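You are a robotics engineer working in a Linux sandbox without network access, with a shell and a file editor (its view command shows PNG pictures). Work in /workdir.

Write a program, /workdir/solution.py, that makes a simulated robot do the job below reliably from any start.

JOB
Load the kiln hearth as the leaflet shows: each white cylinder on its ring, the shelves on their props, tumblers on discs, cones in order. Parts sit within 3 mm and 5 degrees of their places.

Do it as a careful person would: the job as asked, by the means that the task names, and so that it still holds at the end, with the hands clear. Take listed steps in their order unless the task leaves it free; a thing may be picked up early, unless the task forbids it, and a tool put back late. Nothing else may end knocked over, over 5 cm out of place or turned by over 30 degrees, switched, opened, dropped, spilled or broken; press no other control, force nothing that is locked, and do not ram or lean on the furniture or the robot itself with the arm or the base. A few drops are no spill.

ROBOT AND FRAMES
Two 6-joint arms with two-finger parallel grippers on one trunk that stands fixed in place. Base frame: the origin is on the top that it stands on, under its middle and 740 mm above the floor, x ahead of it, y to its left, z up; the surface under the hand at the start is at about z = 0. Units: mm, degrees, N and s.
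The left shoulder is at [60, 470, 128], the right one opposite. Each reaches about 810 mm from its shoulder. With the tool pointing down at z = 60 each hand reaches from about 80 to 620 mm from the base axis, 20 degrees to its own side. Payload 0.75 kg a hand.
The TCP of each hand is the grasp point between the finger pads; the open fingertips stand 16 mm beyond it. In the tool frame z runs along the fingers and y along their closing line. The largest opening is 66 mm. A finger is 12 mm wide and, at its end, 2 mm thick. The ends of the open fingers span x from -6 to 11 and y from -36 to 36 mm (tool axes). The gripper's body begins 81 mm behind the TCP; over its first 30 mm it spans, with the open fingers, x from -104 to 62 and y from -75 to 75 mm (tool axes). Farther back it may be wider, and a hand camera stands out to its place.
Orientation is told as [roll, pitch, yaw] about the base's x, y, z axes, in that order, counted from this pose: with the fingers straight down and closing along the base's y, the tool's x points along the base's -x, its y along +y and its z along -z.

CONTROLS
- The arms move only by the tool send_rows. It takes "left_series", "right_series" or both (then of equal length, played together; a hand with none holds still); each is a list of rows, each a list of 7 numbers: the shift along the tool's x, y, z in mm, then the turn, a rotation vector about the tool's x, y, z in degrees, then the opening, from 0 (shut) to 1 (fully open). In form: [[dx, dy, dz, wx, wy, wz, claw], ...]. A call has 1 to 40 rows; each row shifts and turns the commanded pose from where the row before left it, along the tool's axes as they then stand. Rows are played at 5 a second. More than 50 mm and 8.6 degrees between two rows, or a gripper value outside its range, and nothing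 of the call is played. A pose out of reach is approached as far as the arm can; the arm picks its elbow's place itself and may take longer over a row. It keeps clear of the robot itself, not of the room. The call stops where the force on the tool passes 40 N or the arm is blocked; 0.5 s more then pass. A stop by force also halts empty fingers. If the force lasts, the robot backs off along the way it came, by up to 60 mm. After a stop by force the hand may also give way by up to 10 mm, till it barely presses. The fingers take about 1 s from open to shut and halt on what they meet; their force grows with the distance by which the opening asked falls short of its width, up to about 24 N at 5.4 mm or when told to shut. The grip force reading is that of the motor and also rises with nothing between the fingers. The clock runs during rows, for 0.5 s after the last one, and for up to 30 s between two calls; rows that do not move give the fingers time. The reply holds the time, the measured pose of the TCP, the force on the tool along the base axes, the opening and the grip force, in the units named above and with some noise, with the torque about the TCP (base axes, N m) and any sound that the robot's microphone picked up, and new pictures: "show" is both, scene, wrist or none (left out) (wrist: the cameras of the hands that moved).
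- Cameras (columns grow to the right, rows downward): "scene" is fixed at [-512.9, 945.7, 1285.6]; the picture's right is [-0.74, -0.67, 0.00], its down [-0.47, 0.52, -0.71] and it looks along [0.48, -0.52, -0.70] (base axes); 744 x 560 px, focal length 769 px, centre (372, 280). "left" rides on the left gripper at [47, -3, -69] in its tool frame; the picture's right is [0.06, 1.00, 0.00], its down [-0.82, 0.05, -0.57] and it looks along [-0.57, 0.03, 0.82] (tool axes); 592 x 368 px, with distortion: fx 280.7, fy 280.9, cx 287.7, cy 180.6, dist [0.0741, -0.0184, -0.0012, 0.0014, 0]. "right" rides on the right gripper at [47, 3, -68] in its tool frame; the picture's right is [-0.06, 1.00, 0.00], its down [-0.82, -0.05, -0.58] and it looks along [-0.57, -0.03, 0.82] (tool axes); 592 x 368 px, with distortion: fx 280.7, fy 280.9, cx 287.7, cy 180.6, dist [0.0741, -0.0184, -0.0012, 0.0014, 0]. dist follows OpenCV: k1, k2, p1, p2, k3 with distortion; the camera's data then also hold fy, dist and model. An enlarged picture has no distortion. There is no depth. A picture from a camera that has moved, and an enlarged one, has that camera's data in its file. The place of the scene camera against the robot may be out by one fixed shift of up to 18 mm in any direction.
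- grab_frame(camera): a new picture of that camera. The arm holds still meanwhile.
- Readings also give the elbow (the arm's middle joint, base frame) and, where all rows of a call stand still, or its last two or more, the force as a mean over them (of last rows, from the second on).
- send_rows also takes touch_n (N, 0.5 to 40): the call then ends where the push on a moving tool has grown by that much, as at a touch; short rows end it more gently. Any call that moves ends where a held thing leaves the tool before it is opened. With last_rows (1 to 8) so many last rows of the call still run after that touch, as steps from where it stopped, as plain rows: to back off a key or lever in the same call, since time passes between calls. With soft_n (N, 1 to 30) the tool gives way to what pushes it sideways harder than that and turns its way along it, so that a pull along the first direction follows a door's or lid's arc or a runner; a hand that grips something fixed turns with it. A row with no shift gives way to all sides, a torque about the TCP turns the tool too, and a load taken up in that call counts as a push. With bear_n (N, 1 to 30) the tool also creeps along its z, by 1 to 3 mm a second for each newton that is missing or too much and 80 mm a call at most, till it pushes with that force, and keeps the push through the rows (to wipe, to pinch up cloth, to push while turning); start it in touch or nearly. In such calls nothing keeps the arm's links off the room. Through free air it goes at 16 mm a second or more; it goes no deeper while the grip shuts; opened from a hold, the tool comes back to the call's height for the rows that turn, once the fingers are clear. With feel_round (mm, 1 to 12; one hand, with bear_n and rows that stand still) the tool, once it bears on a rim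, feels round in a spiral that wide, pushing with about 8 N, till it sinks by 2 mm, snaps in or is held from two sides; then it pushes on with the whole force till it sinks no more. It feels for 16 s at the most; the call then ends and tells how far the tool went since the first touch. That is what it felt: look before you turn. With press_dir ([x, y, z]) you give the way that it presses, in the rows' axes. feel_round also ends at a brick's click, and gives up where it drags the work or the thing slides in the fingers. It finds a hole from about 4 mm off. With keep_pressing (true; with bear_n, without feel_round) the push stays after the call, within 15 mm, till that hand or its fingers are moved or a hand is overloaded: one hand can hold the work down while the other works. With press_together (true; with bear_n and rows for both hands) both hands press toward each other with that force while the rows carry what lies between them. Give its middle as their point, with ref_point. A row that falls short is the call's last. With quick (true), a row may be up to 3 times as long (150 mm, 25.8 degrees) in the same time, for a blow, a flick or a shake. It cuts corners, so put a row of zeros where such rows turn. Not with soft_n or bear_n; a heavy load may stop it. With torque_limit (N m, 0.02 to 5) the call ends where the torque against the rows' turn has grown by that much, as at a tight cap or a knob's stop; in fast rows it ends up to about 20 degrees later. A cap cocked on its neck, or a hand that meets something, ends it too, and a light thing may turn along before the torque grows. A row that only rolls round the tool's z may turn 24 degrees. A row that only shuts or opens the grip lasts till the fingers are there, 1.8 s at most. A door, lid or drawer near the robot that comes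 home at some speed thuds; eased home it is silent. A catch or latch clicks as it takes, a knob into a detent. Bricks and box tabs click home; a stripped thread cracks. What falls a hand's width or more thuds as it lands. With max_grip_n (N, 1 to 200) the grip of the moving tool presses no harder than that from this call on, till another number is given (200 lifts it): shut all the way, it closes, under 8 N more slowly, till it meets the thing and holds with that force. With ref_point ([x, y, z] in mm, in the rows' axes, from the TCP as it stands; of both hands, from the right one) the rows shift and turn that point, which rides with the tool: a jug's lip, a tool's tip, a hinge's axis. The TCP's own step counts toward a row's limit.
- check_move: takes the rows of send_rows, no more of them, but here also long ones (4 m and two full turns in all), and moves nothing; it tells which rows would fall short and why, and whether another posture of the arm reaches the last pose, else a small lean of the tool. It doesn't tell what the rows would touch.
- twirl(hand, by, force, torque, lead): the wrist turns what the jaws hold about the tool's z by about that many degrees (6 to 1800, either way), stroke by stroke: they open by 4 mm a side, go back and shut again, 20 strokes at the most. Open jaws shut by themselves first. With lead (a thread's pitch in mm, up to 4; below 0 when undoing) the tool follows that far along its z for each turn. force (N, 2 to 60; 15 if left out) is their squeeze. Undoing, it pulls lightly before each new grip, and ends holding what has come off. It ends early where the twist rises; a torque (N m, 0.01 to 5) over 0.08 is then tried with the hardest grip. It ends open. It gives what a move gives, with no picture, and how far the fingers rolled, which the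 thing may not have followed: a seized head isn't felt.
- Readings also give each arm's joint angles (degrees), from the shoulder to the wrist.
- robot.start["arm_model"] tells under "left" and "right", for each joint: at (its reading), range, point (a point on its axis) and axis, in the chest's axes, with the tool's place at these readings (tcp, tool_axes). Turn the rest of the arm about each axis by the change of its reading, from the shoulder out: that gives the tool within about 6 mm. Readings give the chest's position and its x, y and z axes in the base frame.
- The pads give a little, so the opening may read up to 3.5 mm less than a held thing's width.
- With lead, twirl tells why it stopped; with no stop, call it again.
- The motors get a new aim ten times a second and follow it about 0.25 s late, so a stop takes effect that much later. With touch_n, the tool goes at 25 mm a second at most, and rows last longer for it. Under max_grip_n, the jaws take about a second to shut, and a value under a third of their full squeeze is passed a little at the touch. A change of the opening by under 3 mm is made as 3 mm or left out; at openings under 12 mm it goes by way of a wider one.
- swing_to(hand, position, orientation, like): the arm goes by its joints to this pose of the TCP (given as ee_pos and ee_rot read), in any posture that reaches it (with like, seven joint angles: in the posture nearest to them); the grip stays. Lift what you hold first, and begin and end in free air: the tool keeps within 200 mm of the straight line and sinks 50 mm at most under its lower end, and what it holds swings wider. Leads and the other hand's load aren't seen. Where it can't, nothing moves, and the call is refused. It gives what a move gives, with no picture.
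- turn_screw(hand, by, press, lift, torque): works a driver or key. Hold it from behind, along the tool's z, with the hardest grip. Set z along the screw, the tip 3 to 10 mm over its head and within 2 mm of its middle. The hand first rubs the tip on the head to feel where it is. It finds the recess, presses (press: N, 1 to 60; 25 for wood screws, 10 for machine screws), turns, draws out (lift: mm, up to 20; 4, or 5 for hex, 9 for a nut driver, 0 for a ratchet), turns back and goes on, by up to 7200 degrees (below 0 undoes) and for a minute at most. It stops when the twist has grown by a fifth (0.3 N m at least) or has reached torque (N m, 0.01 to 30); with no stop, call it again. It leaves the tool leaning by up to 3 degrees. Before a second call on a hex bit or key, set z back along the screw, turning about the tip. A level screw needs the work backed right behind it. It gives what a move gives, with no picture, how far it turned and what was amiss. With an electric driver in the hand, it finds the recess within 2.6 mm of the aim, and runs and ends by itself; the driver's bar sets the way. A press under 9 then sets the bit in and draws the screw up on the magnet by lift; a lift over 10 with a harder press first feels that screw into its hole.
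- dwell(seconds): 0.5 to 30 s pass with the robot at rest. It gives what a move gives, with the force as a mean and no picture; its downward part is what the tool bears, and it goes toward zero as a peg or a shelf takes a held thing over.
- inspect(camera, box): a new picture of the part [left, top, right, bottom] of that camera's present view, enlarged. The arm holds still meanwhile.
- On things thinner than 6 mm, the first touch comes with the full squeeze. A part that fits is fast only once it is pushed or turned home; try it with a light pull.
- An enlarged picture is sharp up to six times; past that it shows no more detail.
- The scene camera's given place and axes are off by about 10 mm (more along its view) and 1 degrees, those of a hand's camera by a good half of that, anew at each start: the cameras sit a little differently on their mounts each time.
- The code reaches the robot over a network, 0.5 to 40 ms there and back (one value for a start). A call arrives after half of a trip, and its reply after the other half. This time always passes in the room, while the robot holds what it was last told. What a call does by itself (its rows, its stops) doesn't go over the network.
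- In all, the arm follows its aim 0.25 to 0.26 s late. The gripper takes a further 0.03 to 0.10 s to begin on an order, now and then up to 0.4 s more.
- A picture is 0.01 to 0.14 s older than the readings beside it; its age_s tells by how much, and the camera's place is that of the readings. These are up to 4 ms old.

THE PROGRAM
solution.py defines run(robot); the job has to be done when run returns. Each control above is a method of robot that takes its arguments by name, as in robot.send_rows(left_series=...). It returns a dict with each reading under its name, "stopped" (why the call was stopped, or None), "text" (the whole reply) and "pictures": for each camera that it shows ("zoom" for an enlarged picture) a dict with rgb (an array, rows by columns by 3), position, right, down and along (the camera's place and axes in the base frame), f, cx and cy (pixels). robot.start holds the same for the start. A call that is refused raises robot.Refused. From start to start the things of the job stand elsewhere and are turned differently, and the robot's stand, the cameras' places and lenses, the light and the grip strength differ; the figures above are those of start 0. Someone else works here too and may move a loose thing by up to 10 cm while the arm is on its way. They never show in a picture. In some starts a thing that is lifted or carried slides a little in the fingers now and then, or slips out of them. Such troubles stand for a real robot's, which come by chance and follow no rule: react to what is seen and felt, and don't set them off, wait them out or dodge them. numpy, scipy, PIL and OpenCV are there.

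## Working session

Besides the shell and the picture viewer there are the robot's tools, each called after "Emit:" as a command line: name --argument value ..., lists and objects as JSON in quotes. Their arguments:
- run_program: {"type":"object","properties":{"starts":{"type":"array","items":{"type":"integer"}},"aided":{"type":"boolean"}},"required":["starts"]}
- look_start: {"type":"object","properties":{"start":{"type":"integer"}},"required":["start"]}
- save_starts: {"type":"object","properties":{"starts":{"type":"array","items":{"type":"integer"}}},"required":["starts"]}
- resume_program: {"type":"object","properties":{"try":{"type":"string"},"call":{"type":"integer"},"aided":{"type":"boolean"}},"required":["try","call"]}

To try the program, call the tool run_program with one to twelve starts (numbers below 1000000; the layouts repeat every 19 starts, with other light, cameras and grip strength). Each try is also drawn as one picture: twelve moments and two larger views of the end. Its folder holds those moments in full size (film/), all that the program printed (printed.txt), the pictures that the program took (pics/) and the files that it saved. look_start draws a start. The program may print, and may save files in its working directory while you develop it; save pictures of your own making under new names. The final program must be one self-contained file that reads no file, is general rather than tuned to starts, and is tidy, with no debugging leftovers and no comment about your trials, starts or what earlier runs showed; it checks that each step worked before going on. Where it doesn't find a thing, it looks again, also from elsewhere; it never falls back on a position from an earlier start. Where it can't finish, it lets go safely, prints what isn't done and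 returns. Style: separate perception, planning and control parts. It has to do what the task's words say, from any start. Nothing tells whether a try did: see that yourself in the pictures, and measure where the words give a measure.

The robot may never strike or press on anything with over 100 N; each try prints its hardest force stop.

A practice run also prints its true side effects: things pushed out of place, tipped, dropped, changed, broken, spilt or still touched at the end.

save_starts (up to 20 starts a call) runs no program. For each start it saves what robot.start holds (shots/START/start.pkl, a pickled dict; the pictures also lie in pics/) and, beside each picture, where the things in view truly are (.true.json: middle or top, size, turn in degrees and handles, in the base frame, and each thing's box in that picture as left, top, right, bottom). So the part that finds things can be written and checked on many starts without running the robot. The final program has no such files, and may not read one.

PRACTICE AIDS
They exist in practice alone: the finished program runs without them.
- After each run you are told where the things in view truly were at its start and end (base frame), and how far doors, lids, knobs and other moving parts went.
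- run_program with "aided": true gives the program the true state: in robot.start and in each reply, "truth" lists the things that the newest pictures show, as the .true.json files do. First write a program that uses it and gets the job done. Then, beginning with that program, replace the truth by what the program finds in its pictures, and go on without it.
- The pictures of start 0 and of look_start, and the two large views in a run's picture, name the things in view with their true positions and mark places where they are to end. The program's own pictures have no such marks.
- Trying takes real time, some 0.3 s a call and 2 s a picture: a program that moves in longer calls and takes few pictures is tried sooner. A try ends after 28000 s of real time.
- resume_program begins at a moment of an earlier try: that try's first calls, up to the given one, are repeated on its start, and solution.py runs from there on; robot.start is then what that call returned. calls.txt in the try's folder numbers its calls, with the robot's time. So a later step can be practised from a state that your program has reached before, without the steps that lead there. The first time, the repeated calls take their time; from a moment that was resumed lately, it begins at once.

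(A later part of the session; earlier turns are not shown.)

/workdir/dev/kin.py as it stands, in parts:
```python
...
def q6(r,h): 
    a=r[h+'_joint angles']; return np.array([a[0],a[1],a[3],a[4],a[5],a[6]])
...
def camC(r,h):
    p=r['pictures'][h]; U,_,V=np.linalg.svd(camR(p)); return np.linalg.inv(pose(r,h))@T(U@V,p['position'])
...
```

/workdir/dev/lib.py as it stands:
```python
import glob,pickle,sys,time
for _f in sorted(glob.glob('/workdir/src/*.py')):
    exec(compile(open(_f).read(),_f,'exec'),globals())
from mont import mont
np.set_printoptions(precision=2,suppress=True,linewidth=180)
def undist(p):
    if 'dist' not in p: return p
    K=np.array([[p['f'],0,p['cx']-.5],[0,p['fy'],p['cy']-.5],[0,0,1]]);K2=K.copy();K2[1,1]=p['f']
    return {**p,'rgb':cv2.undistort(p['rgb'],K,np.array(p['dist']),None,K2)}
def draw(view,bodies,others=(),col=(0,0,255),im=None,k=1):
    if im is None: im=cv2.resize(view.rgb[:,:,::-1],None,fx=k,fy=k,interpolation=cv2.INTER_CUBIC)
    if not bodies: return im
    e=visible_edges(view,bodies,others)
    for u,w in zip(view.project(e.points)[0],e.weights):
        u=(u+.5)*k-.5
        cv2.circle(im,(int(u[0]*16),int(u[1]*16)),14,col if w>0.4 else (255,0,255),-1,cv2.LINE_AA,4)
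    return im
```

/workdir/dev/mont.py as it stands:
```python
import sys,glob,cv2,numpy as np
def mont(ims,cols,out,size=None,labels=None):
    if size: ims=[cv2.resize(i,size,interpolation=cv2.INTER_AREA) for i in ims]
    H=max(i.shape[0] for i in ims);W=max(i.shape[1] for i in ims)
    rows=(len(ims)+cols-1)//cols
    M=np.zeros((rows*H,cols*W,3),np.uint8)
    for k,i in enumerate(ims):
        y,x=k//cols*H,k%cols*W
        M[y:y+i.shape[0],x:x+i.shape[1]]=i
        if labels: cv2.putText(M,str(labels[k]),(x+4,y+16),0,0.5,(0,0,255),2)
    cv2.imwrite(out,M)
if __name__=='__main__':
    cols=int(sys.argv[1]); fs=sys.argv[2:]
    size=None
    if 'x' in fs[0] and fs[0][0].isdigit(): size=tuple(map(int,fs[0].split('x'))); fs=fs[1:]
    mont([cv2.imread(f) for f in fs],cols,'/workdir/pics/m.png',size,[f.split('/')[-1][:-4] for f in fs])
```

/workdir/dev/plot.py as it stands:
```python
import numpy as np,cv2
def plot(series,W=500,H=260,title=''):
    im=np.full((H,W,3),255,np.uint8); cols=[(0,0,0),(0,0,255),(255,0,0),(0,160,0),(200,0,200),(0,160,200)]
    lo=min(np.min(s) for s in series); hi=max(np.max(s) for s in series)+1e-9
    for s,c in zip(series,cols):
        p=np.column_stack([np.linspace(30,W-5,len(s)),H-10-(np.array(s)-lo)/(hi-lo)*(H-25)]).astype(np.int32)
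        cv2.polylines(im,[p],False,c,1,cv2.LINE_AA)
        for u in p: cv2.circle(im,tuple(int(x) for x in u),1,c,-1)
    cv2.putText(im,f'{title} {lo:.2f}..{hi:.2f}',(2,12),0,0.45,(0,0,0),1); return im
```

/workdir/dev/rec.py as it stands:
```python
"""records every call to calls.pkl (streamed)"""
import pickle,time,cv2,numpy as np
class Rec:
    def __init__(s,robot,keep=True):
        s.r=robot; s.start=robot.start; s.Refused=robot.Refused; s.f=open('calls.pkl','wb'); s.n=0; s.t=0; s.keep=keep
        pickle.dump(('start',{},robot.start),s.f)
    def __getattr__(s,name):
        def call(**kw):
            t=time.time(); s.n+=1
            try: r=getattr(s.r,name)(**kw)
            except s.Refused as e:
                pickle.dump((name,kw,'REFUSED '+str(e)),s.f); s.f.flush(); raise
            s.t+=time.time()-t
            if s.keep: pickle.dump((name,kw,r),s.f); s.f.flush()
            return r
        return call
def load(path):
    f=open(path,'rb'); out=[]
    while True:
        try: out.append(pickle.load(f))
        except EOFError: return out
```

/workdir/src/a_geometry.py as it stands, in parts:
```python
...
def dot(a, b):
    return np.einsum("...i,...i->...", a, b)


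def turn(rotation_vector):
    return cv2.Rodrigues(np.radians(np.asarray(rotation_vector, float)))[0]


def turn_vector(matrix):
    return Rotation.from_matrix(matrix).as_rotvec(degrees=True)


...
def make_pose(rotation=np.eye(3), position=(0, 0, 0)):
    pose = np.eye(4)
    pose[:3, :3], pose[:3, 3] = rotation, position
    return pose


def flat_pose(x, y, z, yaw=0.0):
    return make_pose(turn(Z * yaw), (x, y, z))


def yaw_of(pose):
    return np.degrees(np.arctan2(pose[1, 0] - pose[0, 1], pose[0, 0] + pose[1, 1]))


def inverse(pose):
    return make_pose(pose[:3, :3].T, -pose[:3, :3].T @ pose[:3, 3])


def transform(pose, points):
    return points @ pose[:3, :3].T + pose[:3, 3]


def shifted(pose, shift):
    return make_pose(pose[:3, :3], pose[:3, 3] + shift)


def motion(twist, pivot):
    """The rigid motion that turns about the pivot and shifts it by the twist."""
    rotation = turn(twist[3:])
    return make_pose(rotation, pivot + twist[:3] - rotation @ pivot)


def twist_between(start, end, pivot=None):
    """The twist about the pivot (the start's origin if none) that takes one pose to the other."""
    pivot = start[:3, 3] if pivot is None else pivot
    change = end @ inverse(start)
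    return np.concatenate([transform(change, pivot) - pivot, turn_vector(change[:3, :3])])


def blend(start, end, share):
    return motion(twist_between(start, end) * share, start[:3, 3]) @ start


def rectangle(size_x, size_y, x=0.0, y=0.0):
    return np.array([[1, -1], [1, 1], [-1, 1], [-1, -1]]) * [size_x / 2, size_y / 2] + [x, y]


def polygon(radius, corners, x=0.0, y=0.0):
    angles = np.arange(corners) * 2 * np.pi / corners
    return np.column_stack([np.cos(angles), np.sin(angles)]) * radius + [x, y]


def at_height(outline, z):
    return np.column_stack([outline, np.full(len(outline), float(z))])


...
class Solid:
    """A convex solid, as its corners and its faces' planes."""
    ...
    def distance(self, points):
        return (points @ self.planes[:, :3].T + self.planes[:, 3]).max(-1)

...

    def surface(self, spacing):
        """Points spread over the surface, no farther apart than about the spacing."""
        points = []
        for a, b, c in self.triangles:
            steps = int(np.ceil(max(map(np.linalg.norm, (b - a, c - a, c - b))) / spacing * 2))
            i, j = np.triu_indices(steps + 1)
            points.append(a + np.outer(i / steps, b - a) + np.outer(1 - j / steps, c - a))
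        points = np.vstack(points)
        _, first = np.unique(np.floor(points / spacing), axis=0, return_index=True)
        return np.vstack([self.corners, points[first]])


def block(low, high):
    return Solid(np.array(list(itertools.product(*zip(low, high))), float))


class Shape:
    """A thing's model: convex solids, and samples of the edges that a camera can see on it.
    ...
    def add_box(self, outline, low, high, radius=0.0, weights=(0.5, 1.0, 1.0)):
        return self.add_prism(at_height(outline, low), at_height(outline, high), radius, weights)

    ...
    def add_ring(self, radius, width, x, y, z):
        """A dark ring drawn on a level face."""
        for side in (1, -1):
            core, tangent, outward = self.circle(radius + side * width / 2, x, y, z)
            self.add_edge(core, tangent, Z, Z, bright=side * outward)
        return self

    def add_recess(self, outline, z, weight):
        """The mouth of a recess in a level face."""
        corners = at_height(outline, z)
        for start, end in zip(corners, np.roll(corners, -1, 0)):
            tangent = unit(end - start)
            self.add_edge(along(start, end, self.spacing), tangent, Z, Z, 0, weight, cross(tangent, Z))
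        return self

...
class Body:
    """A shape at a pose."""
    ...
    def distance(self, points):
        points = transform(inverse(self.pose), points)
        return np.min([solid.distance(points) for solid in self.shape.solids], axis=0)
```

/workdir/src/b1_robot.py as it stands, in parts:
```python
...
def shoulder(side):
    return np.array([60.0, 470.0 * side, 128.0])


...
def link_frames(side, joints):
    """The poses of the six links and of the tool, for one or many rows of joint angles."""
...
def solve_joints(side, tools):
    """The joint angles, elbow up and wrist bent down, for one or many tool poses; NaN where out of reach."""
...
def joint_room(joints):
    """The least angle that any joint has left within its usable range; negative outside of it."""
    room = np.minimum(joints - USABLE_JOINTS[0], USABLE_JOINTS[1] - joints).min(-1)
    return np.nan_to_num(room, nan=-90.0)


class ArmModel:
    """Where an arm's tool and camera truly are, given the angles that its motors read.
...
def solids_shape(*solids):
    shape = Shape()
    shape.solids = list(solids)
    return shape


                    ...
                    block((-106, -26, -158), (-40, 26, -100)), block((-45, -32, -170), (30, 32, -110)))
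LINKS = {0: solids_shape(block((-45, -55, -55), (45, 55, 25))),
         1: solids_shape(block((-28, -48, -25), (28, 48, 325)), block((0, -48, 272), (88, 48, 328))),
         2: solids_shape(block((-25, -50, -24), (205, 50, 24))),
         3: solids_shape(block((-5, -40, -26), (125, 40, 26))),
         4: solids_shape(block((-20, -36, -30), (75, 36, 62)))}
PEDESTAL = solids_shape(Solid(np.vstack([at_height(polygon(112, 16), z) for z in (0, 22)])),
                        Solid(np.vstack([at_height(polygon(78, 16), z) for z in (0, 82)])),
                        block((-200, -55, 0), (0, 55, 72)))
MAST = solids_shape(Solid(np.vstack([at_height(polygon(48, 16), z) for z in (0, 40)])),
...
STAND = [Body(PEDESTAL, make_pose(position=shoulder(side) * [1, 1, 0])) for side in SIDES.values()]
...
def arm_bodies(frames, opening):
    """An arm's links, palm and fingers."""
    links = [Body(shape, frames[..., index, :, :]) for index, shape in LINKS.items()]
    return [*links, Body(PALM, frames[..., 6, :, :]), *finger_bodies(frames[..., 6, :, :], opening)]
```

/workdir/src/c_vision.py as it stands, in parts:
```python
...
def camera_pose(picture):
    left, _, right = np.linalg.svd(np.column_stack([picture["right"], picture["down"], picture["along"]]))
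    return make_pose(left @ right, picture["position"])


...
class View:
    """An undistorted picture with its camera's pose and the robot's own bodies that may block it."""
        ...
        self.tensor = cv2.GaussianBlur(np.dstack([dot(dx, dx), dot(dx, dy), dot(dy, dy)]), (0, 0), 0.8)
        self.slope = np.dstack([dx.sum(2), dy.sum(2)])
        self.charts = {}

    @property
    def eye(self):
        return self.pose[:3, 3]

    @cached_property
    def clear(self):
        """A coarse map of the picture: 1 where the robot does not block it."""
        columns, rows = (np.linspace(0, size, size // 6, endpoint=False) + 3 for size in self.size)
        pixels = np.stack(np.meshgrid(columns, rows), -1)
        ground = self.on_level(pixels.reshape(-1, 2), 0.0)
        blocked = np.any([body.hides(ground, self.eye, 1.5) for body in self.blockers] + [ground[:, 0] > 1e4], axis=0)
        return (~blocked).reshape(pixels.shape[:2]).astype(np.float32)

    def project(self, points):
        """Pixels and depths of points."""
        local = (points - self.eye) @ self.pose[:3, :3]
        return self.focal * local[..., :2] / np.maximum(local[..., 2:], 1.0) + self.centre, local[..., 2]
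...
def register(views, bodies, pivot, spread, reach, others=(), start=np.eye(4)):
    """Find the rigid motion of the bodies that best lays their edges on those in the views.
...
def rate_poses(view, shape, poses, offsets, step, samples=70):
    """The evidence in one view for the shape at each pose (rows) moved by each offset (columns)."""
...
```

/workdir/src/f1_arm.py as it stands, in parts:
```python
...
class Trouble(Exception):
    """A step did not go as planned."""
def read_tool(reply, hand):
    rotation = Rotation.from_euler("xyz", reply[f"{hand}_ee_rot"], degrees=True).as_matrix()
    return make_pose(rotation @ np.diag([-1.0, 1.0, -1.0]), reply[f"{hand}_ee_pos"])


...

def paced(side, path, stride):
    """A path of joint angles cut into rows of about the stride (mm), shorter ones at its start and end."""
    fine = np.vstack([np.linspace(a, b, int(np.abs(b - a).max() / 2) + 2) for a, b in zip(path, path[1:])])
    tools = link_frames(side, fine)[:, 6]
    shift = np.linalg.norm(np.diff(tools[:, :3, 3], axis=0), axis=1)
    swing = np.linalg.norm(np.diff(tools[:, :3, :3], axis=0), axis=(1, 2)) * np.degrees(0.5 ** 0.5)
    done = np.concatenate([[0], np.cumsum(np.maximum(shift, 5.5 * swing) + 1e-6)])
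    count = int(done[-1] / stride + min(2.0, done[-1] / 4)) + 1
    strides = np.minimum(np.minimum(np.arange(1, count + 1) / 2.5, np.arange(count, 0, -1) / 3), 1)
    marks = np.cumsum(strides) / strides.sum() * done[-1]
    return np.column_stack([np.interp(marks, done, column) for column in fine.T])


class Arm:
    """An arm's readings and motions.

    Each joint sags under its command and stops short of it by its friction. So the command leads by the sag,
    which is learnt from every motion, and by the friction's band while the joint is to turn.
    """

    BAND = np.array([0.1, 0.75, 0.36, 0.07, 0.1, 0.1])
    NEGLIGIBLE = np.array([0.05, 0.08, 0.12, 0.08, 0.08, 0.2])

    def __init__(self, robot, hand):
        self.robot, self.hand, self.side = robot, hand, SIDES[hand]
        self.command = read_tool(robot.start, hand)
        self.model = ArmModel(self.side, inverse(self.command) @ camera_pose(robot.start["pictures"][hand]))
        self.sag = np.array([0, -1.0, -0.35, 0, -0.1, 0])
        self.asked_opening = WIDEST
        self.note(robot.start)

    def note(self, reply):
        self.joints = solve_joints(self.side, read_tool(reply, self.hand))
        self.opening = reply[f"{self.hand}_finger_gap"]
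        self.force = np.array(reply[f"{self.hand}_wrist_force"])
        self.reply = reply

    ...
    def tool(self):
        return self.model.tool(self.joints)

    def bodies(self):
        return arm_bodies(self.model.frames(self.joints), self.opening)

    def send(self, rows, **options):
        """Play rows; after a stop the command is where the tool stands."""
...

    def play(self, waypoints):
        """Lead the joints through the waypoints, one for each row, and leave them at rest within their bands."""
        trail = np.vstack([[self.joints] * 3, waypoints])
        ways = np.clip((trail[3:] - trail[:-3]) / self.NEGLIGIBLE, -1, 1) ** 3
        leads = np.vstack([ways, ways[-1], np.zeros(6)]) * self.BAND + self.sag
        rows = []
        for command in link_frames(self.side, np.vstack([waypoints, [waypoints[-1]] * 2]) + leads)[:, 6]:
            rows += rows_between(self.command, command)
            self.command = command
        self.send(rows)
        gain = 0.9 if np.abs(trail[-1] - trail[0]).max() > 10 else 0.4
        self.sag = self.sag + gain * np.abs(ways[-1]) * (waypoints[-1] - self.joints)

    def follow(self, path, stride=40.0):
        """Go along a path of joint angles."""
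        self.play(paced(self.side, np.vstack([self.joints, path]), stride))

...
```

```bash
cd /workdir
python3 - <<'EOF'
s=open('src/f1_arm.py').read()
s=s.replace('''    BAND = np.array([0.1, 0.75, 0.36, 0.07, 0.1, 0.1])
''','''    BAND = np.array([0.1, 0.9, 0.4, 0.07, 0.1, 0.1])
''')
s=s.replace('''    Each joint sags under its command and stops short of it by its friction. So the command leads by the sag,
    which is learnt from every motion, and by the friction's band while the joint is to turn.''','''    Each joint sags under its command and stops short of it by its friction. So the command leads by the sag
    and, while the joint is to turn, by the friction's band. Both are learnt from every free motion.''')
s=s.replace('''        self.sag = np.array([0, -1.0, -0.35, 0, -0.1, 0])
''','''        self.sag, self.band = np.array([0, -1.0, -0.35, 0, -0.1, 0]), self.BAND
''')
s=s.replace("def play(self, waypoints):","def play(self, waypoints, free=True):")
s=s.replace("* self.BAND + self.sag","* self.band + self.sag")
s=s.replace('''        gain = 0.9 if np.abs(trail[-1] - trail[0]).max() > 10 else 0.4
        self.sag = self.sag + gain * np.abs(ways[-1]) * (waypoints[-1] - self.joints)
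''','''        if free:
            short, far = waypoints[-1] - self.joints, np.abs(trail[-1] - trail[0]).max() > 12
            self.sag = self.sag + (0.9 if far else 0.45) * np.abs(ways[-1]) * short
            self.band = np.clip(self.band + (not far) * 0.15 * ways[-1] * short, 0.5 * self.BAND, 1.6 * self.BAND)
''')
a=s.index('    def follow(')
s=s[:a]+'''    def follow(self, path, stride=40.0, free=True):
        """Go along a path of joint angles."""
        self.play(paced(self.side, np.vstack([self.joints, path]), stride), free)

    def glide(self, tool, stride=8.0, free=True):
        """Go in a straight line to a pose of the tool."""
        path = self.model.joints(straight_line(self.tool, tool))
        if np.isnan(path).any():
            raise Trouble(f"the {self.hand} arm can't reach that far")
        self.follow(path[1:], stride, free)

    def settle(self, tool, within=0.6):
        """Bring the tool, which is already near, precisely to a pose."""
        for _ in range(7):
            miss = twist_between(self.tool, tool)
            if np.linalg.norm(miss * [1, 1, 0.7, 0.8, 0.8, 0.8]) < within:
                break
            self.glide(tool, 5.0)
            within *= 1.12

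    def anchor(self):
        """Give the arm a command that is known exactly, where it stands."""
        position, orientation = (list(self.reply[f"{self.hand}_ee_{name}"]) for name in ("pos", "rot"))
        self.command = read_tool(self.reply, self.hand)
        self.note(self.robot.swing_to(hand=self.hand, position=position, orientation=orientation,
                                      like=list(self.reply[f"{self.hand}_joint angles"])))

    def set_fingers(self, opening, squeeze=200.0):
        """Open or shut the fingers while the arm holds still."""
        self.asked_opening = float(np.clip(opening, 0, WIDEST))
        self.send([[0.0] * 6] * 3, max_grip_n=squeeze)
'''
s=s.replace("count = int(done[-1] / stride + min(2.0, done[-1] / 4)) + 1","count = int(done[-1] / stride + min(2.0, done[-1] / 6)) + 1")
open('src/f1_arm.py','w').write(s)

s=open('src/a_geometry.py').read()
s=s.replace('''def rectangle(''','''def straight_line(start, end, spacing=8.0):
    steps = int(np.linalg.norm(twist_between(start, end) * [1, 1, 1, 3, 3, 3]) / spacing) + 1
    return np.array([blend(start, end, share) for share in np.linspace(0, 1, steps + 1)])


def rectangle(''',1)
s=s.replace('''    def surface(self, spacing):
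        """Points spread over the surface, no farther apart than about the spacing."""
        points = []
''','''    @cached_property
    def surface(self):
        """Points spread over the surface, closer together on small solids."""
        points, spacing = [], max(3.5, self.radius / 6)
''')
s=s.replace('''def transform(pose, points):
    return points @ pose[:3, :3].T + pose[:3, 3]


def shifted(pose, shift):
    return make_pose(pose[:3, :3], pose[:3, 3] + shift)
''','''def transform(pose, points):
    return points @ pose[:3, :3].T + pose[:3, 3]


def transform_each(poses, points):
    return points @ np.swapaxes(poses[:, :3, :3], 1, 2) + poses[:, None, :3, 3]


def shifted(poses, shift):
    poses = poses.copy()
    poses[..., :3, 3] += shift
    return poses
''')
open('src/a_geometry.py','w').write(s)
EOF
cat > src/b2_things.py <<'EOF'


# ======================================================================================================
# Models: the things of the job, and the leaflet's plan
# ======================================================================================================

HEARTH_TOP = 46.0
RINGS = {"wide": (31, 43, 0), "narrow": (21, -43, 40), "medium": (26, -43, -34)}
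POCKETS = [(x, y) for x in (43, -43) for y in (94, -94)]


def hearth_shape():
    """The hearth; its x points to the rear, its origin lies on the table under the plate's middle."""
    shape = Shape(3.0).add_box(rectangle(176, 250), 26, HEARTH_TOP, 0, (0, 1, 1))
    for radius, x, y in RINGS.values():
        shape.add_ring(radius, 1.8, x, y, HEARTH_TOP)
    for x, y in POCKETS:
        shape.add_recess(rectangle(58.5, 30.4, x, y), HEARTH_TOP, 0.5)
    shape.solids += [block((-90, -127, 0), (90, 127, 26)), block((-120, -50, 5), (-90, 50, 22))]
    return shape


HEARTH = hearth_shape()
TABLE = Body(solids_shape(block((-2000, -2000, -100), (2000, 2000, 0))), np.eye(4))
EOF
cat > src/d1_calibration.py <<'EOF'


# ======================================================================================================
# Perception: the cameras, and their calibration on the hearth
# ======================================================================================================

class Camera:
    """Takes enlarged pictures, which are free of distortion, around given points."""

    def __init__(self, robot, name):
        self.robot, self.name = robot, name
        picture = robot.start["pictures"][name]
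        self.size = np.array(picture["rgb"].shape[1::-1], float)
        self.focal, self.centre = picture["f"], np.array([picture["cx"], picture["cy"]])
        self.radial = picture.get("dist", (0, 0))[:2]

    def box_around(self, pose, points, padding):
        local = transform(inverse(pose), points)
        flat = np.clip(local[:, :2] / np.maximum(local[:, 2:], 1), -1.2, 1.2)
        square = dot(flat, flat)[:, None]
        pixels = self.centre + self.focal * flat * (1 + self.radial[0] * square + self.radial[1] * square ** 2)
        pixels = np.clip(pixels, 0, self.size)
        share = np.clip(((np.ptp(pixels, axis=0) * padding + 10) / self.size).max(), 1 / 6, 1)
        corner = np.clip((pixels.min(0) + pixels.max(0) - share * self.size) / 2, 0, (1 - share) * self.size)
        return np.concatenate([corner, corner + share * self.size])

    def picture(self, box):
        return self.robot.inspect(camera=self.name, box=[int(round(v)) for v in box])["pictures"]["zoom"]


class SceneCamera(Camera):
    def __init__(self, robot, arms):
        super().__init__(robot, "scene")
        self.arms = arms
        self.given = self.pose = camera_pose(robot.start["pictures"]["scene"])

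    def view(self, points=None, padding=1.1):
        picture = self.picture([0, 0, *self.size] if points is None else self.box_around(self.pose, points, padding))
        blockers = STAND + [body for arm in self.arms for body in arm.bodies()]
        return View(picture, self.pose @ inverse(self.given) @ camera_pose(picture), blockers)


class WristCamera(Camera):
    def __init__(self, robot, arm):
        super().__init__(robot, arm.hand)
        self.arm = arm

    def view(self, points=None, padding=1.1):
        arm, model = self.arm, self.arm.model
        box = [0, 0, *self.size] if points is None else self.box_around(model.camera(arm.joints), points, padding)
        picture = self.picture(box)
        arm.joints = solve_joints(arm.side, camera_pose(picture) @ inverse(model.given_mount))
        fingers = [Body(solids_shape(*body.shape.solids[:2]), body.pose) for body in arm.bodies()[-2:]]
        return View(picture, model.camera(arm.joints), fingers + STAND)


def level_grid(centre, half_x, half_y, step):
    xs, ys = (np.arange(-int(half / step), int(half / step) + 1) * step for half in (half_x, half_y))
    return np.array([(centre[0] + x, centre[1] + y, 0) for x in xs for y in ys], float)


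def best_ratings(ratings, offsets, count, apart):
    """Row and column of the best ratings whose offsets lie apart from each other."""
    rows, best = ratings.argmax(0), ratings.max(0)
    chosen = []
    while len(chosen) < count and best.max() > 0:
        column = best.argmax()
        chosen.append((rows[column], column))
        best = np.where(np.linalg.norm(offsets - offsets[column], axis=1) < apart, -1, best)
    return chosen


def find_hearth(view, others=()):
    """Look all over the middle of the table; returns the hearth's pose as the view has it, and its support."""
    centre, step = np.array([340.0, 0, 0]), 8.0
    poses = np.array([flat_pose(*centre, yaw) for yaw in np.arange(-40, 41, 4)])
    offsets = level_grid((0, 0), 220, 300, step)
    ratings = rate_poses(view, HEARTH, poses, offsets, step, 130)
    found = [(np.eye(4), 0.0)]
    for row, column in best_ratings(ratings, offsets, 6, 14):
        pose = shifted(poses[row], offsets[column])
        fit = register([view], [Body(HEARTH, pose)], pose[:3, 3], (20, 20, 15, 2, 2, 4), 9, others)
        found.append((fit.shift @ pose, fit.support * min(1.0, fit.evidence / 200)))
    return max(found, key=lambda entry: entry[1])


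@dataclass
class Sighting:
    """Where a camera was in the hearth's frame, and the whitening of that measure's error about the hearth."""
    camera: np.ndarray
    whitening: np.ndarray
    joints: np.ndarray = None


def sight_hearth(view, hearth, others=()):
    """Measure the camera against the hearth; the view's own pose may be off by several degrees."""
    sweep = itertools.product(np.arange(-8, 8.1), np.arange(-8, 8.1), (-6, -3, 0, 3, 6))
    shifts = np.array([motion(np.concatenate([[0, 0, 0], view.pose[:3, :3] @ v]), view.eye) for v in sweep])
    step = np.linalg.norm(view.eye - hearth.position) * np.radians(0.9)
    ratings = rate_poses(view, hearth.shape, shifts @ hearth.pose, np.zeros((1, 3)), step, 150)[:, 0]
    fits = [register([view], [hearth], hearth.position, (40, 40, 40, 5, 5, 5), 1.6 * step, others, shifts[index])
            for index in np.argsort(-ratings)[:4]]
    fit = max(fits, key=lambda f: f.evidence)
    if fit.support < 0.55 or fit.evidence < 200:
        return None
    covariance = np.linalg.inv(fit.information) + np.diag([0.15] * 3 + [0.05] * 3) ** 2
    return Sighting(inverse(fit.shift @ hearth.pose) @ view.pose, np.linalg.cholesky(np.linalg.inv(covariance)).T)


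def calibrate(models, sightings, hearth_pose):
    """The arm models and the hearth's level pose that explain each arm's sightings best."""
    level = np.array([*hearth_pose[:2, 3], yaw_of(hearth_pose)])
    spread = np.concatenate([ArmModel.SPREAD] * len(models) + [[60, 60, 6]])

    def unpack(values):
        errors = np.split(values[:-3] * spread[:-3], len(models))
        x, y, yaw = level + values[-3:] * spread[-3:]
        return [ArmModel(m.side, m.given_mount, e) for m, e in zip(models, errors)], flat_pose(x, y, 0, yaw)

    def misses(values):
        trial_models, hearth = unpack(values)
        rows = []
        for model, seen in zip(trial_models, sightings):
            cameras = model.camera(np.reshape([s.joints for s in seen], (-1, 6)))
            rows += [s.whitening @ twist_between(camera, hearth @ s.camera, hearth[:3, 3])
                     for camera, s in zip(cameras, seen)]
        return np.array(rows)

    values = np.concatenate([m.errors for m in models] + [np.zeros(3)]) / spread
    trust = np.ones((sum(map(len, sightings)), 1))
    for _ in range(4):
        now = misses(values)
        jacobian = np.array([((misses(values + 1e-3 * axis) - now) * 1e3 * trust).ravel()
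                             for axis in np.eye(len(values))]).T
        step = np.linalg.solve(jacobian.T @ jacobian + np.eye(len(values)),
                               -jacobian.T @ (now * trust).ravel() - values)
        values = values + step
        trust = (1 + (misses(values) ** 2).mean(1, keepdims=True) / 4) ** -0.5
    return unpack(values)


def place_scene_camera(camera, sighting, hearth):
    """The scene camera's pose, from its sighting of the hearth and from where it is said to be."""
    seen = hearth.pose @ sighting.camera

    def misses(twist):
        pose = motion(twist, camera.given[:3, 3]) @ camera.given
        return np.concatenate([sighting.whitening @ twist_between(pose, seen, hearth.position),
                               twist / [15, 15, 15, 1.2, 1.2, 1.2]])

    return motion(least_squares(misses, np.zeros(6), diff_step=1e-4).x, camera.given[:3, 3]) @ camera.given
EOF
cat > src/e1_routes.py <<'EOF'


# ======================================================================================================
# Planning: clearances, routes and viewpoints
# ======================================================================================================

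def clearance(shape, poses, obstacles, limit=40.0):
    """For each pose of the shape, its least distance to the obstacles, up to the limit."""
    least = np.full(len(poses), float(limit))
    for solid in shape.solids:
        centres = transform_each(poses, solid.centre[None])[:, 0]
        for body in obstacles:
            frame = inverse(body.pose)
            for other in body.shape.solids:
                near = other.distance(transform(frame, centres)) - solid.radius < least
                if near.any():
                    points = transform_each(frame @ poses[near], solid.surface)
                    least[near] = np.minimum(least[near], other.distance(points).min(1))
    return least


def arm_clearance(model, joints, opening, obstacles, load=None, limit=40.0):
    """For rows of joint angles, the least distance to the obstacles of the arm and of its load (a body in its tool)."""
    frames = model.frames(joints)
    moving = arm_bodies(frames, opening)[1:]
    if load is not None:
        moving.append(Body(load.shape, frames[:, 6] @ load.pose))
    own = model.side * shoulder(1)[1]
    gaps = [clearance(moving[0].shape, moving[0].pose, [b for b in obstacles if b.position[1] != own], limit)]
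    return np.min(gaps + [clearance(body.shape, body.pose, obstacles, limit) for body in moving[1:]], axis=0)


def raised(joints, angle):
    """The posture with the arm swung up at its shoulder and the tool pointing much as before."""
    change = angle * np.array([0, -1, 0, 0, np.cos(np.radians(joints[3])), 0])
    return np.clip(joints + change, np.minimum(USABLE_JOINTS[0], joints), np.maximum(USABLE_JOINTS[1], joints))


def plan_route(model, start, goal, opening, obstacles, load=None, margin=28.0):
    """Joint angles that lead to the goal, as low as keeps the margin; None if there is no such route."""
    angles = sorted(itertools.product((0, 7, 15, 26, 40), repeat=2), key=lambda pair: sum(pair) + max(pair))
    for wanted in (margin, 0.5 * margin):
        for up, down in angles:
            corners = np.array([start, raised(start, up), raised(goal, down), goal])
            path = np.vstack([start, paced(model.side, corners, 22.0)])
            gaps = arm_clearance(model, path, opening, obstacles, load, wanted + 1)
            gone = np.concatenate([[0], np.cumsum(np.linalg.norm(np.diff(model.tool(path)[:, :3, 3], axis=0), axis=1))])
            needed = np.minimum(np.minimum(gaps[0] + 0.08 * gone, gaps[-1] + 0.08 * (gone[-1] - gone)) - 2, wanted)
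            if np.all(gaps >= needed):
                return corners[1:]
    return None


def travel(start, goals):
    """How long the way from one posture to others is, in degrees of the large joints."""
    return np.linalg.norm((goals - start) * [1, 1, 0.8, 0.5, 0.5, 0.35], axis=-1)


def viewpoints(model, target, distances, slants):
    """The postures in which the hand's camera is aimed at the target; slants count from the vertical."""
    cameras = []
    for slant, bearing, spin in itertools.product(slants, range(0, 360, 30), range(0, 360, 30)):
        rotation = turn(Z * bearing) @ turn(Y * (180 + slant)) @ turn(Z * spin)
        cameras += [make_pose(rotation, target - distance * rotation[:, 2]) for distance in distances]
    joints = model.joints(np.array(cameras) @ inverse(model.mount))
    return joints[joint_room(joints) > 4]


def calibration_postures(model, target, start, obstacles, count):
    """Postures that together tell the most about the arm's errors, in an order that keeps the way short."""
    joints = viewpoints(model, target, (270, 340, 430, 540), (8, 25, 40, 55))
    joints = joints[np.random.default_rng(0).permutation(len(joints))[:500]]
    joints = joints[arm_clearance(model, joints, WIDEST, obstacles) >= 40]
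    cameras = model.camera(joints)
    weights = 300 / np.linalg.norm(cameras[:, :3, 3] - target, axis=1)[:, None, None] / np.repeat([0.3, 0.12], 3)
    effects = []
    for errors in model.errors + 0.01 * np.diag(ArmModel.SPREAD):
        change = ArmModel(model.side, model.given_mount, errors).camera(joints) @ np.linalg.inv(cameras)
        shifts = transform_each(change, target[None])[:, 0] - target
        effects.append(100 * np.hstack([shifts, turn_vector(change[:, :3, :3])]))
    effects = np.stack(effects, 1) * weights
    gains, known, chosen = effects @ np.swapaxes(effects, 1, 2), np.eye(len(ArmModel.SPREAD)), []
    for _ in range(min(count, len(joints))):
        best = np.linalg.slogdet(known + gains)[1].argmax()
        known, gains[best] = known + gains[best], 0
        chosen.append(joints[best])
    ordered = [start]
    while chosen:
        ordered.append(chosen.pop(travel(ordered[-1], np.array(chosen)).argmin()))
    return ordered[1:]
EOF
python3 - <<'EOF'
s=open('/workdir/src/f1_arm.py').read()
a=s.index('def paced('); b=s.index('class Arm:')
paced=s[a:b]; open('/workdir/src/f1_arm.py','w').write(s[:a]+s[b:])
s=open('/workdir/src/e1_routes.py').read()
s=s.replace('def raised(',paced+'def raised(',1); open('/workdir/src/e1_routes.py','w').write(s)
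EOF
cat > /tmp/t4.py <<'EOF'
import sys; sys.path.insert(0,'/workdir/dev')
from lib import *
import kin
np.set_printoptions(precision=0)
r=pickle.load(open('/workdir/shots/16/start.pkl','rb'))
m=ArmModel(-1,kin.camC(r,'right'))
obs=[TABLE,Body(solids_shape(block((0,-900,0),(900,900,110))),np.eye(4)),Body(solids_shape(block((500,-200,0),(700,250,300))),np.eye(4))]+STAND
t=time.time(); P=calibration_postures(m,np.array([371,36,46.]),PARKED,obs,9); print(time.time()-t)
q=PARKED
for p in P:
    t=time.time(); R=plan_route(m,q,p,66,obs); print(p,m.tool(p)[:3,3],R[0][1]-q[1],R[1][1]-p[1],round(time.time()-t,2)); q=p
for n in range(19):
    r=pickle.load(open(f'/workdir/shots/{n}/start.pkl','rb')); p=r['pictures']['scene']
    v=View(p,camera_pose(p),STAND+[b for h,s in SIDES.items() for b in arm_bodies(link_frames(s,kin.q6(r,h)),66)])
    t=time.time(); pose,sup=find_hearth(v); print(n,pose[:3,3],round(yaw_of(pose)),round(sup,2),round(time.time()-t,1),end=' | ')
EOF
python3 /tmp/t4.py; grep "kiln hearth" layouts.txt | awk '{print $3,$4,$9}' | tr '\n' ' '
```

```text
0.07373929023742676
0 [360.  88.   1.] 1 0.71 0.3 | 1 [ 293. -119.    1.] -3 0.65 0.3 | 2 [381.  36. -17.] -2 0.64 0.3 | 3 [371. -40.  -3.] 2 0.73 0.3 | 4 [373. -95. -16.] -10 0.79 0.3 | 5 [350.  41.   8.] -2 0.66 0.3 | 6 [388.  33.  24.] 4 0.65 0.3 | 7 [348. -52. -21.] -1 0.73 0.3 | 8 [365.  69.   1.] 8 0.69 0.3 | 9 [376. -82.  -0.] -3 0.74 0.3 | 10 [356.  60.  -7.] -3 0.76 0.3 | 11 [ 368. -100.   14.] -2 0.64 0.3 | 12 [341.   5. -24.] -1 0.69 0.3 | 13 [394. -63.   7.] 7 0.66 0.3 | 14 [394.  23.  13.] 0 0.69 0.3 | 15 [351.  27.  -8.] -1 0.72 0.3 | 16 [330.  43.  -9.] 3 0.63 0.3 | 17 [334.   5.  23.] -2 0.5 0.3 | 18 [412.  20.   8.] 2 0.45 0.3 | [354.0, 47.0, -89.0 [280.0, -113.0, -93.0 [357.0, 36.0, -92.0 [351.0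, -69.0, -89.0 [342.0, -73.0, -101.0 [340.0, 27.0, -92.0 [354.0, 44.0, -87.0 [355.0, -70.0, -90.0 [340.0, 35.0, -83.0 [338.0, -56.0, -93.0 [343.0, 90.0, -92.0 [345.0, -85.0, -92.0 [341.0, 12.0, -91.0 [357.0, -67.0, -84.0 [354.0, 37.0, -90.0 [325.0, 43.0, -90.0 [356.0, 36.0, -87.0 [367.0, -66.0, -93.0 [361.0, 38.0, -88.0 
```

```bash
cd /workdir && python3 - <<'EOF'
s=open('src/b1_robot.py').read()
s=s.replace('''LINKS = {0: solids_shape(block((-45, -55, -55), (45, 55, 25))),
         1: solids_shape(block((-28, -48, -25), (28, 48, 325)), block((0, -48, 272), (88, 48, 328))),
         2: solids_shape(block((-25, -50, -24), (205, 50, 24))),
         3: solids_shape(block((-5, -40, -26), (125, 40, 26))),
         4: solids_shape(block((-20, -36, -30), (75, 36, 62)))}
PEDESTAL = solids_shape(Solid(np.vstack([at_height(polygon(112, 16), z) for z in (0, 22)])),
                        Solid(np.vstack([at_height(polygon(78, 16), z) for z in (0, 82)])),
''','''LINKS = {1: solids_shape(block((-24, -36, 110), (24, 36, 325)), block((0, -48, 272), (88, 48, 328))),
         2: solids_shape(block((-25, -48, -24), (70, 48, 24)), block((70, -24, -20), (205, 24, 20))),
         3: solids_shape(block((-5, -40, -26), (125, 40, 26))),
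         4: solids_shape(block((-20, -36, -30), (75, 36, 62)))}
PEDESTAL = solids_shape(Solid(np.vstack([at_height(polygon(112, 16), z) for z in (0, 22)])),
                        Solid(np.vstack([at_height(polygon(78, 16), z) for z in (0, 82)])),
                        Solid(np.vstack([at_height(polygon(60, 12), z) for z in (0, 170)])),
''')
open('src/b1_robot.py','w').write(s)
s=open('src/e1_routes.py').read()
s=s.replace('''    moving = arm_bodies(frames, opening)[1:]
''','''    moving = arm_bodies(frames, opening)
''').replace('''    own = model.side * shoulder(1)[1]
    gaps = [clearance(moving[0].shape, moving[0].pose, [b for b in obstacles if b.position[1] != own], limit)]
    return np.min(gaps + [clearance(body.shape, body.pose, obstacles, limit) for body in moving[1:]], axis=0)
''','''    upper_arm, rest = moving[0], moving[1:]
    gaps = [clearance(upper_arm.shape, upper_arm.pose, [body for body in obstacles if body not in STAND], limit)]
    return np.min(gaps + [clearance(body.shape, body.pose, obstacles, limit) for body in rest], axis=0)
''')
open('src/e1_routes.py','w').write(s)
EOF
sed -i 's/^for n in range(19)/for n in range(0)/' /tmp/t4.py; python3 /tmp/t4.py
cat > /tmp/t5.py <<'EOF'
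import sys; sys.path.insert(0,'/workdir/dev')
from lib import *
ims=[]
for n in (1,4,7,9,12,17):
    r=pickle.load(open(f'/workdir/shots/{n}/start.pkl','rb')); p=r['pictures']['scene']; ims.append(p['rgb'][:,:,::-1]); print(n,p['position'],p['f'])
mont(ims,3,'/workdir/pics/m.png',(520,391),(1,4,7,9,12,17))
EOF
python3 /tmp/t5.py
```

```text
0.0853271484375
[-13. -14. 126.  88.  85.  89.] [ 372. -338.  309.] 0.0 0.0 0.0
[ 33.  -8. 127.  73.  59.  -0.] [ 265. -146.  194.] 0.0 0.0 0.0
[ 60.   1. 111.  38.  23.  74.] [266. -23. 190.] 0.0 -7.0 0.01
[66. 24. 64. -3. 88. 33.] [266. -24. 189.] 0.0 0.0 0.0
[ 50.  31.  51.  31.  79. 103.] [348.  24. 231.] 0.0 0.0 0.0
[ 60.  35.  43. -18.  99. -63.] [371. -44. 215.] 0.0 -7.0 0.01
[  69.   38.   39.  -27.   79. -148.] [359.  59. 231.] 0.0 0.0 0.0
[  66.    3.  107.  -57.   26. -100.] [333. -32. 216.] 0.0 0.0 0.0
[ 55.   1. 111. -30.  20. -92.] [372. -85. 189.] 0.0 0.0 0.0
1 [-475.3  708.1 1546.7] 769.3
4 [ -57.5  761.4 1111.3] 769.3
7 [-104.5  325.5  992.9] 635.2
9 [ -27.1 -579.9  947.4] 517.2
12 [-258.   835.2 1115.9] 769.3
17 [-371.1 1205.1 1060.4] 769.3
```

View /workdir/pics/m.png

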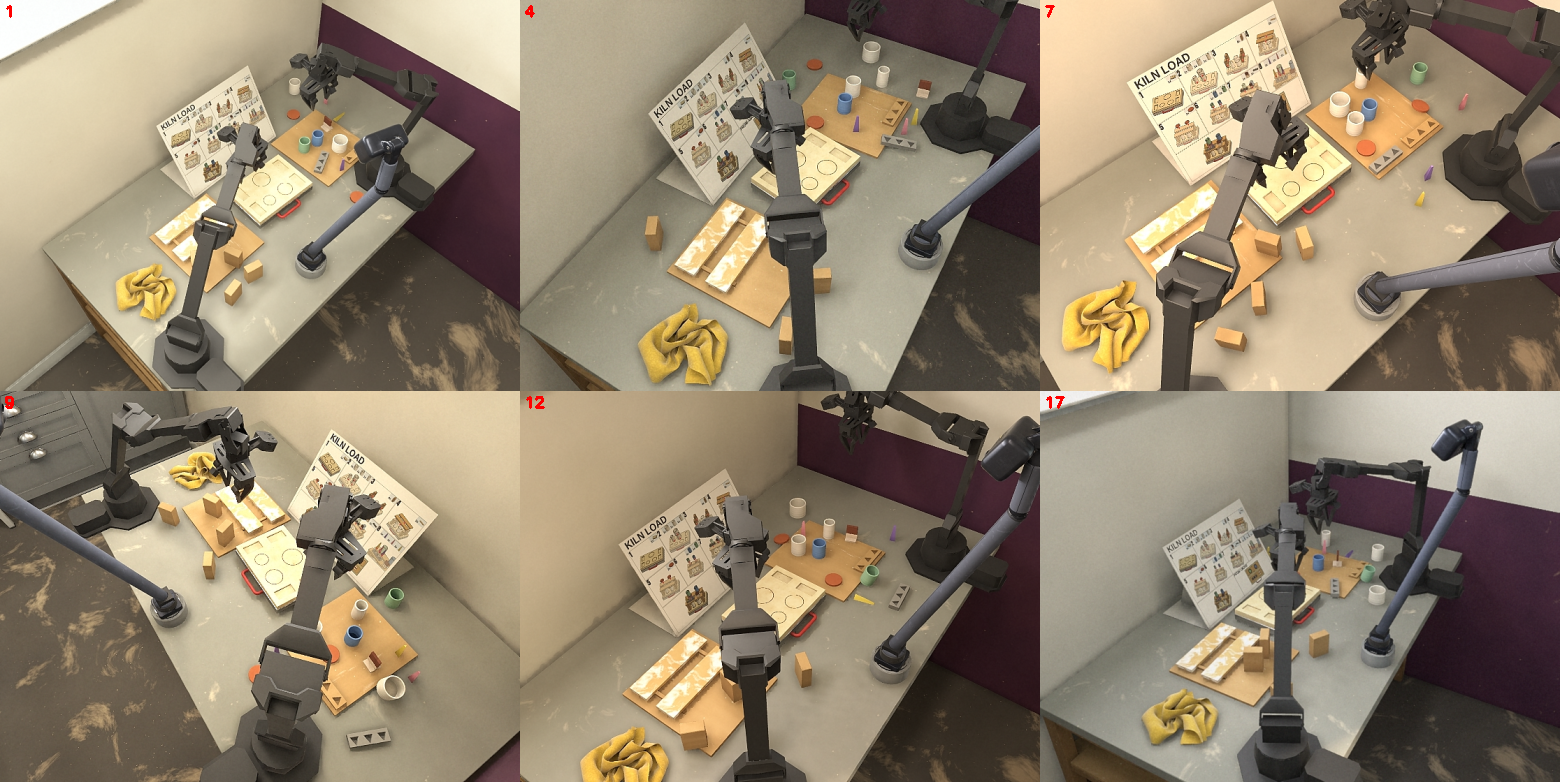

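```bash
cd /workdir && cat > src/g1_cell.py <<'EOF'


# ======================================================================================================
# Control: both arms, their cameras and what is known of the table
# ======================================================================================================

class Cell:
    def __init__(self, robot):
        self.arms = [Arm(robot, hand) for hand in SIDES]
        self.cameras = {arm: WristCamera(robot, arm) for arm in self.arms}
        self.scene = SceneCamera(robot, self.arms)
        self.hearth = None
        self.unseen = [Body(solids_shape(block((-100, -900, 0), (900, 900, 110)),
                                         block((500, -350, 0), (900, 350, 330))), np.eye(4))]

    def obstacles(self, arm):
        others = [body for other in self.arms if other is not arm for body in other.bodies()]
        return [TABLE, *STAND, *self.unseen, *others]

    def go(self, arm, goal, load=None):
        """Take an arm round everything known to a posture."""
        route = plan_route(arm.model, arm.joints, goal, arm.opening, self.obstacles(arm), load)
        if route is None:
            raise Trouble(f"the {arm.hand} arm has no free way")
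        arm.follow(route, 42.0 if load is None else 28.0)

    def park(self, arm):
        if travel(arm.joints, PARKED) > 8:
            self.go(arm, PARKED)

    def calibrate(self):
        for arm in self.arms:
            arm.anchor()
        for arm in self.arms:
            self.park(arm)
        pose, support = find_hearth(self.scene.view())
        self.hearth = Body(HEARTH, pose)
        scene_sighting = sight_hearth(self.scene.view(self.hearth.corners, 1.3), self.hearth)
        self.hearth.pose = flat_pose(*pose[:2, 3], 0, yaw_of(pose))
        sightings = [[] for _ in self.arms]
        for arm, seen in zip(self.arms, sightings):
            target = self.hearth.position + Z * HEARTH_TOP
            for posture in calibration_postures(arm.model, target, arm.joints, self.obstacles(arm), 10):
                self.go(arm, posture)
                view = self.cameras[arm].view(self.hearth.corners, 1.1 if len(seen) > 2 else 1.7)
                sighting = sight_hearth(view, self.hearth)
                if sighting:
                    sighting.joints = arm.joints
                    seen.append(sighting)
                    models, self.hearth.pose = calibrate([a.model for a in self.arms], sightings, self.hearth.pose)
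                    for each, model in zip(self.arms, models):
                        each.model = model
            self.park(arm)
        self.scene.pose = place_scene_camera(self.scene, scene_sighting, self.hearth)
        self.sightings = sightings

    def tiles(self, camera, split):
        size = camera.size / split
        return [camera.view(box=np.concatenate([size * (i, j), size * (i + 1, j + 1)]))
                for i in range(split) for j in range(split)]

    def look_from_above(self, arm, target, distance=380):
        postures = viewpoints(arm.model, target, (distance,), (10, 25, 35))
        postures = postures[np.argsort(travel(arm.joints, postures))[:60]]
        postures = postures[arm_clearance(arm.model, postures, WIDEST, self.obstacles(arm)) >= 40]
        if not len(postures):
            return []
        self.go(arm, postures[0])
        return self.tiles(self.cameras[arm], 2)
EOF
python3 - <<'EOF'
s=open('/workdir/src/d1_calibration.py').read()
a=s.index('    def picture(self, box):'); b=s.index('def level_grid(')
s=s[:a]+'''    def picture(self, box):
        return self.robot.inspect(camera=self.name, box=[int(round(v)) for v in box])["pictures"]["zoom"]

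    def view(self, points, padding=1.1):
        return self.view_of_box(self.box_around(points, padding))

    def tiles(self, split):
        """The whole picture as split x split enlarged views."""
        size = self.size / split
        return [self.view_of_box([*size * (i, j), *size * (i + 1, j + 1)]) for i in range(split) for j in range(split)]


class SceneCamera(Camera):
    def __init__(self, robot, arms):
        super().__init__(robot, "scene")
        self.arms = arms
        self.given = self.pose = camera_pose(robot.start["pictures"]["scene"])

    def view_of_box(self, box):
        picture = self.picture(box)
        blockers = STAND + [body for arm in self.arms for body in arm.bodies()]
        return View(picture, self.pose @ inverse(self.given) @ camera_pose(picture), blockers)


class WristCamera(Camera):
    def __init__(self, robot, arm):
        super().__init__(robot, arm.hand)
        self.arm = arm

    @property
    def pose(self):
        return self.arm.model.camera(self.arm.joints)

    def view_of_box(self, box):
        arm, picture = self.arm, self.picture(box)
        arm.joints = solve_joints(arm.side, camera_pose(picture) @ inverse(arm.model.given_mount))
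        fingers = [Body(solids_shape(*body.shape.solids[:2]), body.pose) for body in arm.bodies()[-2:]]
        return View(picture, self.pose, fingers + STAND)


'''+s[b:]
s=s.replace("def box_around(self, pose, points, padding):\n        local = transform(inverse(pose), points)","def box_around(self, points, padding):\n        local = transform(inverse(self.pose), points)")
open('/workdir/src/d1_calibration.py','w').write(s)
s=open('/workdir/src/g1_cell.py').read()
a=s.index('    def tiles('); b=s.index('    def look_from_above')
s=s[:a]+s[b:]
s=s.replace("self.tiles(self.cameras[arm], 2)","self.cameras[arm].tiles(2)").replace("self.scene.view())","self.scene.tiles(1)[0])")
open('/workdir/src/g1_cell.py','w').write(s)
EOF
cat >> dev/lib.py <<'EOF'
def pack(v):
    return dict(rgb=cv2.imencode('.png',v.rgb)[1],f=v.focal,cx=v.centre[0]+.5,cy=v.centre[1]+.5,pose=v.pose,blk=[([s.corners for s in b.shape.solids],b.pose) for b in v.blockers])
_SC={}
def _sol(c):
    k=c.tobytes()
    if k not in _SC: _SC[k]=Solid(c)
    return _SC[k]
def unpack(d):
    return View({**d,'rgb':cv2.imdecode(d['rgb'],1)},d['pose'],[Body(solids_shape(*map(_sol,cs)),p) for cs,p in d['blk']])
EOF
cat > solution.py <<'EOF'
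import sys; sys.path.insert(0,'/workdir/dev')
from lib import *
from rec import Rec
def run(robot):
    robot=Rec(robot,False); out=open('out.txt','w')
    c=Cell(robot); c.calibrate(); S={'hearth':c.hearth.pose,'sight':c.sightings,'models':[a.model for a in c.arms]}
    for a,seen in zip(c.arms,c.sightings):
        E=np.array([twist_between(a.model.camera(s.joints),c.hearth.pose@s.camera,c.hearth.position) for s in seen])
        print(a.hand,len(seen),np.sqrt((E**2).mean(0)),a.model.errors,file=out)
    print(twist_between(c.scene.given,c.scene.pose),file=out)
    print('hearth',transform(c.hearth.pose,np.array([-15.,0,0])),yaw_of(c.hearth.pose)-90)
    S['scene']=[pack(c.scene.view(np.array([[x+i,y+j,z] for i in (-120,120) for j in (-120,120) for z in (0,70)]),1.0)) for x in (140,370,600) for y in (-560,-330,-100,130,360)]
    S['whole']=pack(c.scene.tiles(1)[0])
    S['leaf_scene']=[pack(c.scene.view(np.array([[x,c.hearth.position[1]+y+j,z] for x,z in xz for j in (-110,110)]),1.0)) for xz in (((500,0),(600,150)),((570,130),(680,300))) for y in (-110,110)]
    S['wrist']=[]
    for a in c.arms:
        for x,y in ((200,480),(200,250),(500,250),(520,480)):
            vs=c.look_from_above(a,np.array([x,y*a.side,20.])); S['wrist'].append([pack(v) for v in vs])
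            print(a.joints,len(vs),file=out)
        tgt=np.array([590,c.hearth.position[1]-a.side*-60,130]); P=viewpoints(a.model,tgt,(330,),(60,))
        cams=a.model.camera(P); P=P[(cams[:,0,2]>.7)&(cams[:,2,1]<-.6)]
        P=P[arm_clearance(a.model,P,66,c.obstacles(a))>=40]
        if len(P):
            c.go(a,P[travel(a.joints,P).argmin()]); S['leaf_'+a.hand]=[pack(v) for v in c.cameras[a].tiles(3)]
        c.park(a)
    pickle.dump(S,open('survey.pkl','wb'))
    print(robot.n,robot.t,a.reply['time_s'])
EOF
```

```text
(no output)
```

Emit:
run_program --starts '[0]'

```text
start 0: the program ran to its end; ended at 154 s after 111 calls; force stops 0; side effects: none; picture: runs/012_start0/film.png
truly, at the start (base frame, mm): kiln hearth middle [354.0, 47.0, 23.0], turned -89.0 degrees; shelf prop middle [250.0, 415.0, 22.0], turned -114.0 degrees; shelf prop middle [215.0, 125.0, 38.0], turned -172.0 degrees; shelf prop middle [298.0, 231.0, 47.0], turned -95.0 degrees; shelf prop middle [272.0, 323.0, 22.0], turned 153.0 degrees; narrow porcelain cylinder middle [415.0, -370.0, 39.0], turned 114.0 degrees; medium porcelain cylinder middle [199.0, -461.0, 27.0], turned 112.0 degrees; wide porcelain cylinder middle [465.0, -180.0, 33.0], turned -90.0 degrees; kiln shelf middle [462.0, 325.0, 22.0], turned -90.0 degrees; firing disc middle [307.0, -148.0, 13.0], turned -86.0 degrees; dipped tumbler middle [503.0, -371.0, 35.0], turned -103.0 degrees; kiln shelf middle [372.0, 325.0, 22.0], turned -90.0 degrees; firing disc middle [380.0, -141.0, 13.0], turned -106.0 degrees; dipped tumbler middle [382.0, -262.0, 35.0], turned -90.0 degrees; cone plaque middle [148.0, -322.0, 7.0], turned 53.0 degrees; witness cone middle [95.0, -178.0, 30.0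], turned -40.0 degrees
truly, at the end (base frame, mm): kiln hearth middle [354.0, 47.0, 23.0], turned -89.0 degrees; shelf prop middle [250.0, 415.0, 22.0], turned -114.0 degrees; shelf prop middle [215.0, 125.0, 38.0], turned -172.0 degrees; shelf prop middle [298.0, 231.0, 47.0], turned -95.0 degrees; shelf prop middle [272.0, 323.0, 22.0], turned 153.0 degrees; narrow porcelain cylinder middle [415.0, -370.0, 39.0], turned 114.0 degrees; medium porcelain cylinder middle [199.0, -461.0, 27.0], turned 112.0 degrees; wide porcelain cylinder middle [465.0, -180.0, 33.0], turned -90.0 degrees; kiln shelf middle [462.0, 325.0, 22.0], turned -90.0 degrees; firing disc middle [307.0, -148.0, 13.0], turned -86.0 degrees; dipped tumbler middle [503.0, -371.0, 35.0], turned -103.0 degrees; kiln shelf middle [372.0, 325.0, 22.0], turned -90.0 degrees; firing disc middle [380.0, -141.0, 13.0], turned -106.0 degrees; dipped tumbler middle [382.0, -262.0, 35.0], turned -90.0 degrees; cone plaque middle [148.0, -322.0, 7.0], turned 53.0 degrees; witness cone middle [95.0, -178.0, 30.0], turned -40.0 degrees
hearth [356.38  49.94   0.  ] -88.37011364925571
111 69.87792348861694 154.2
```

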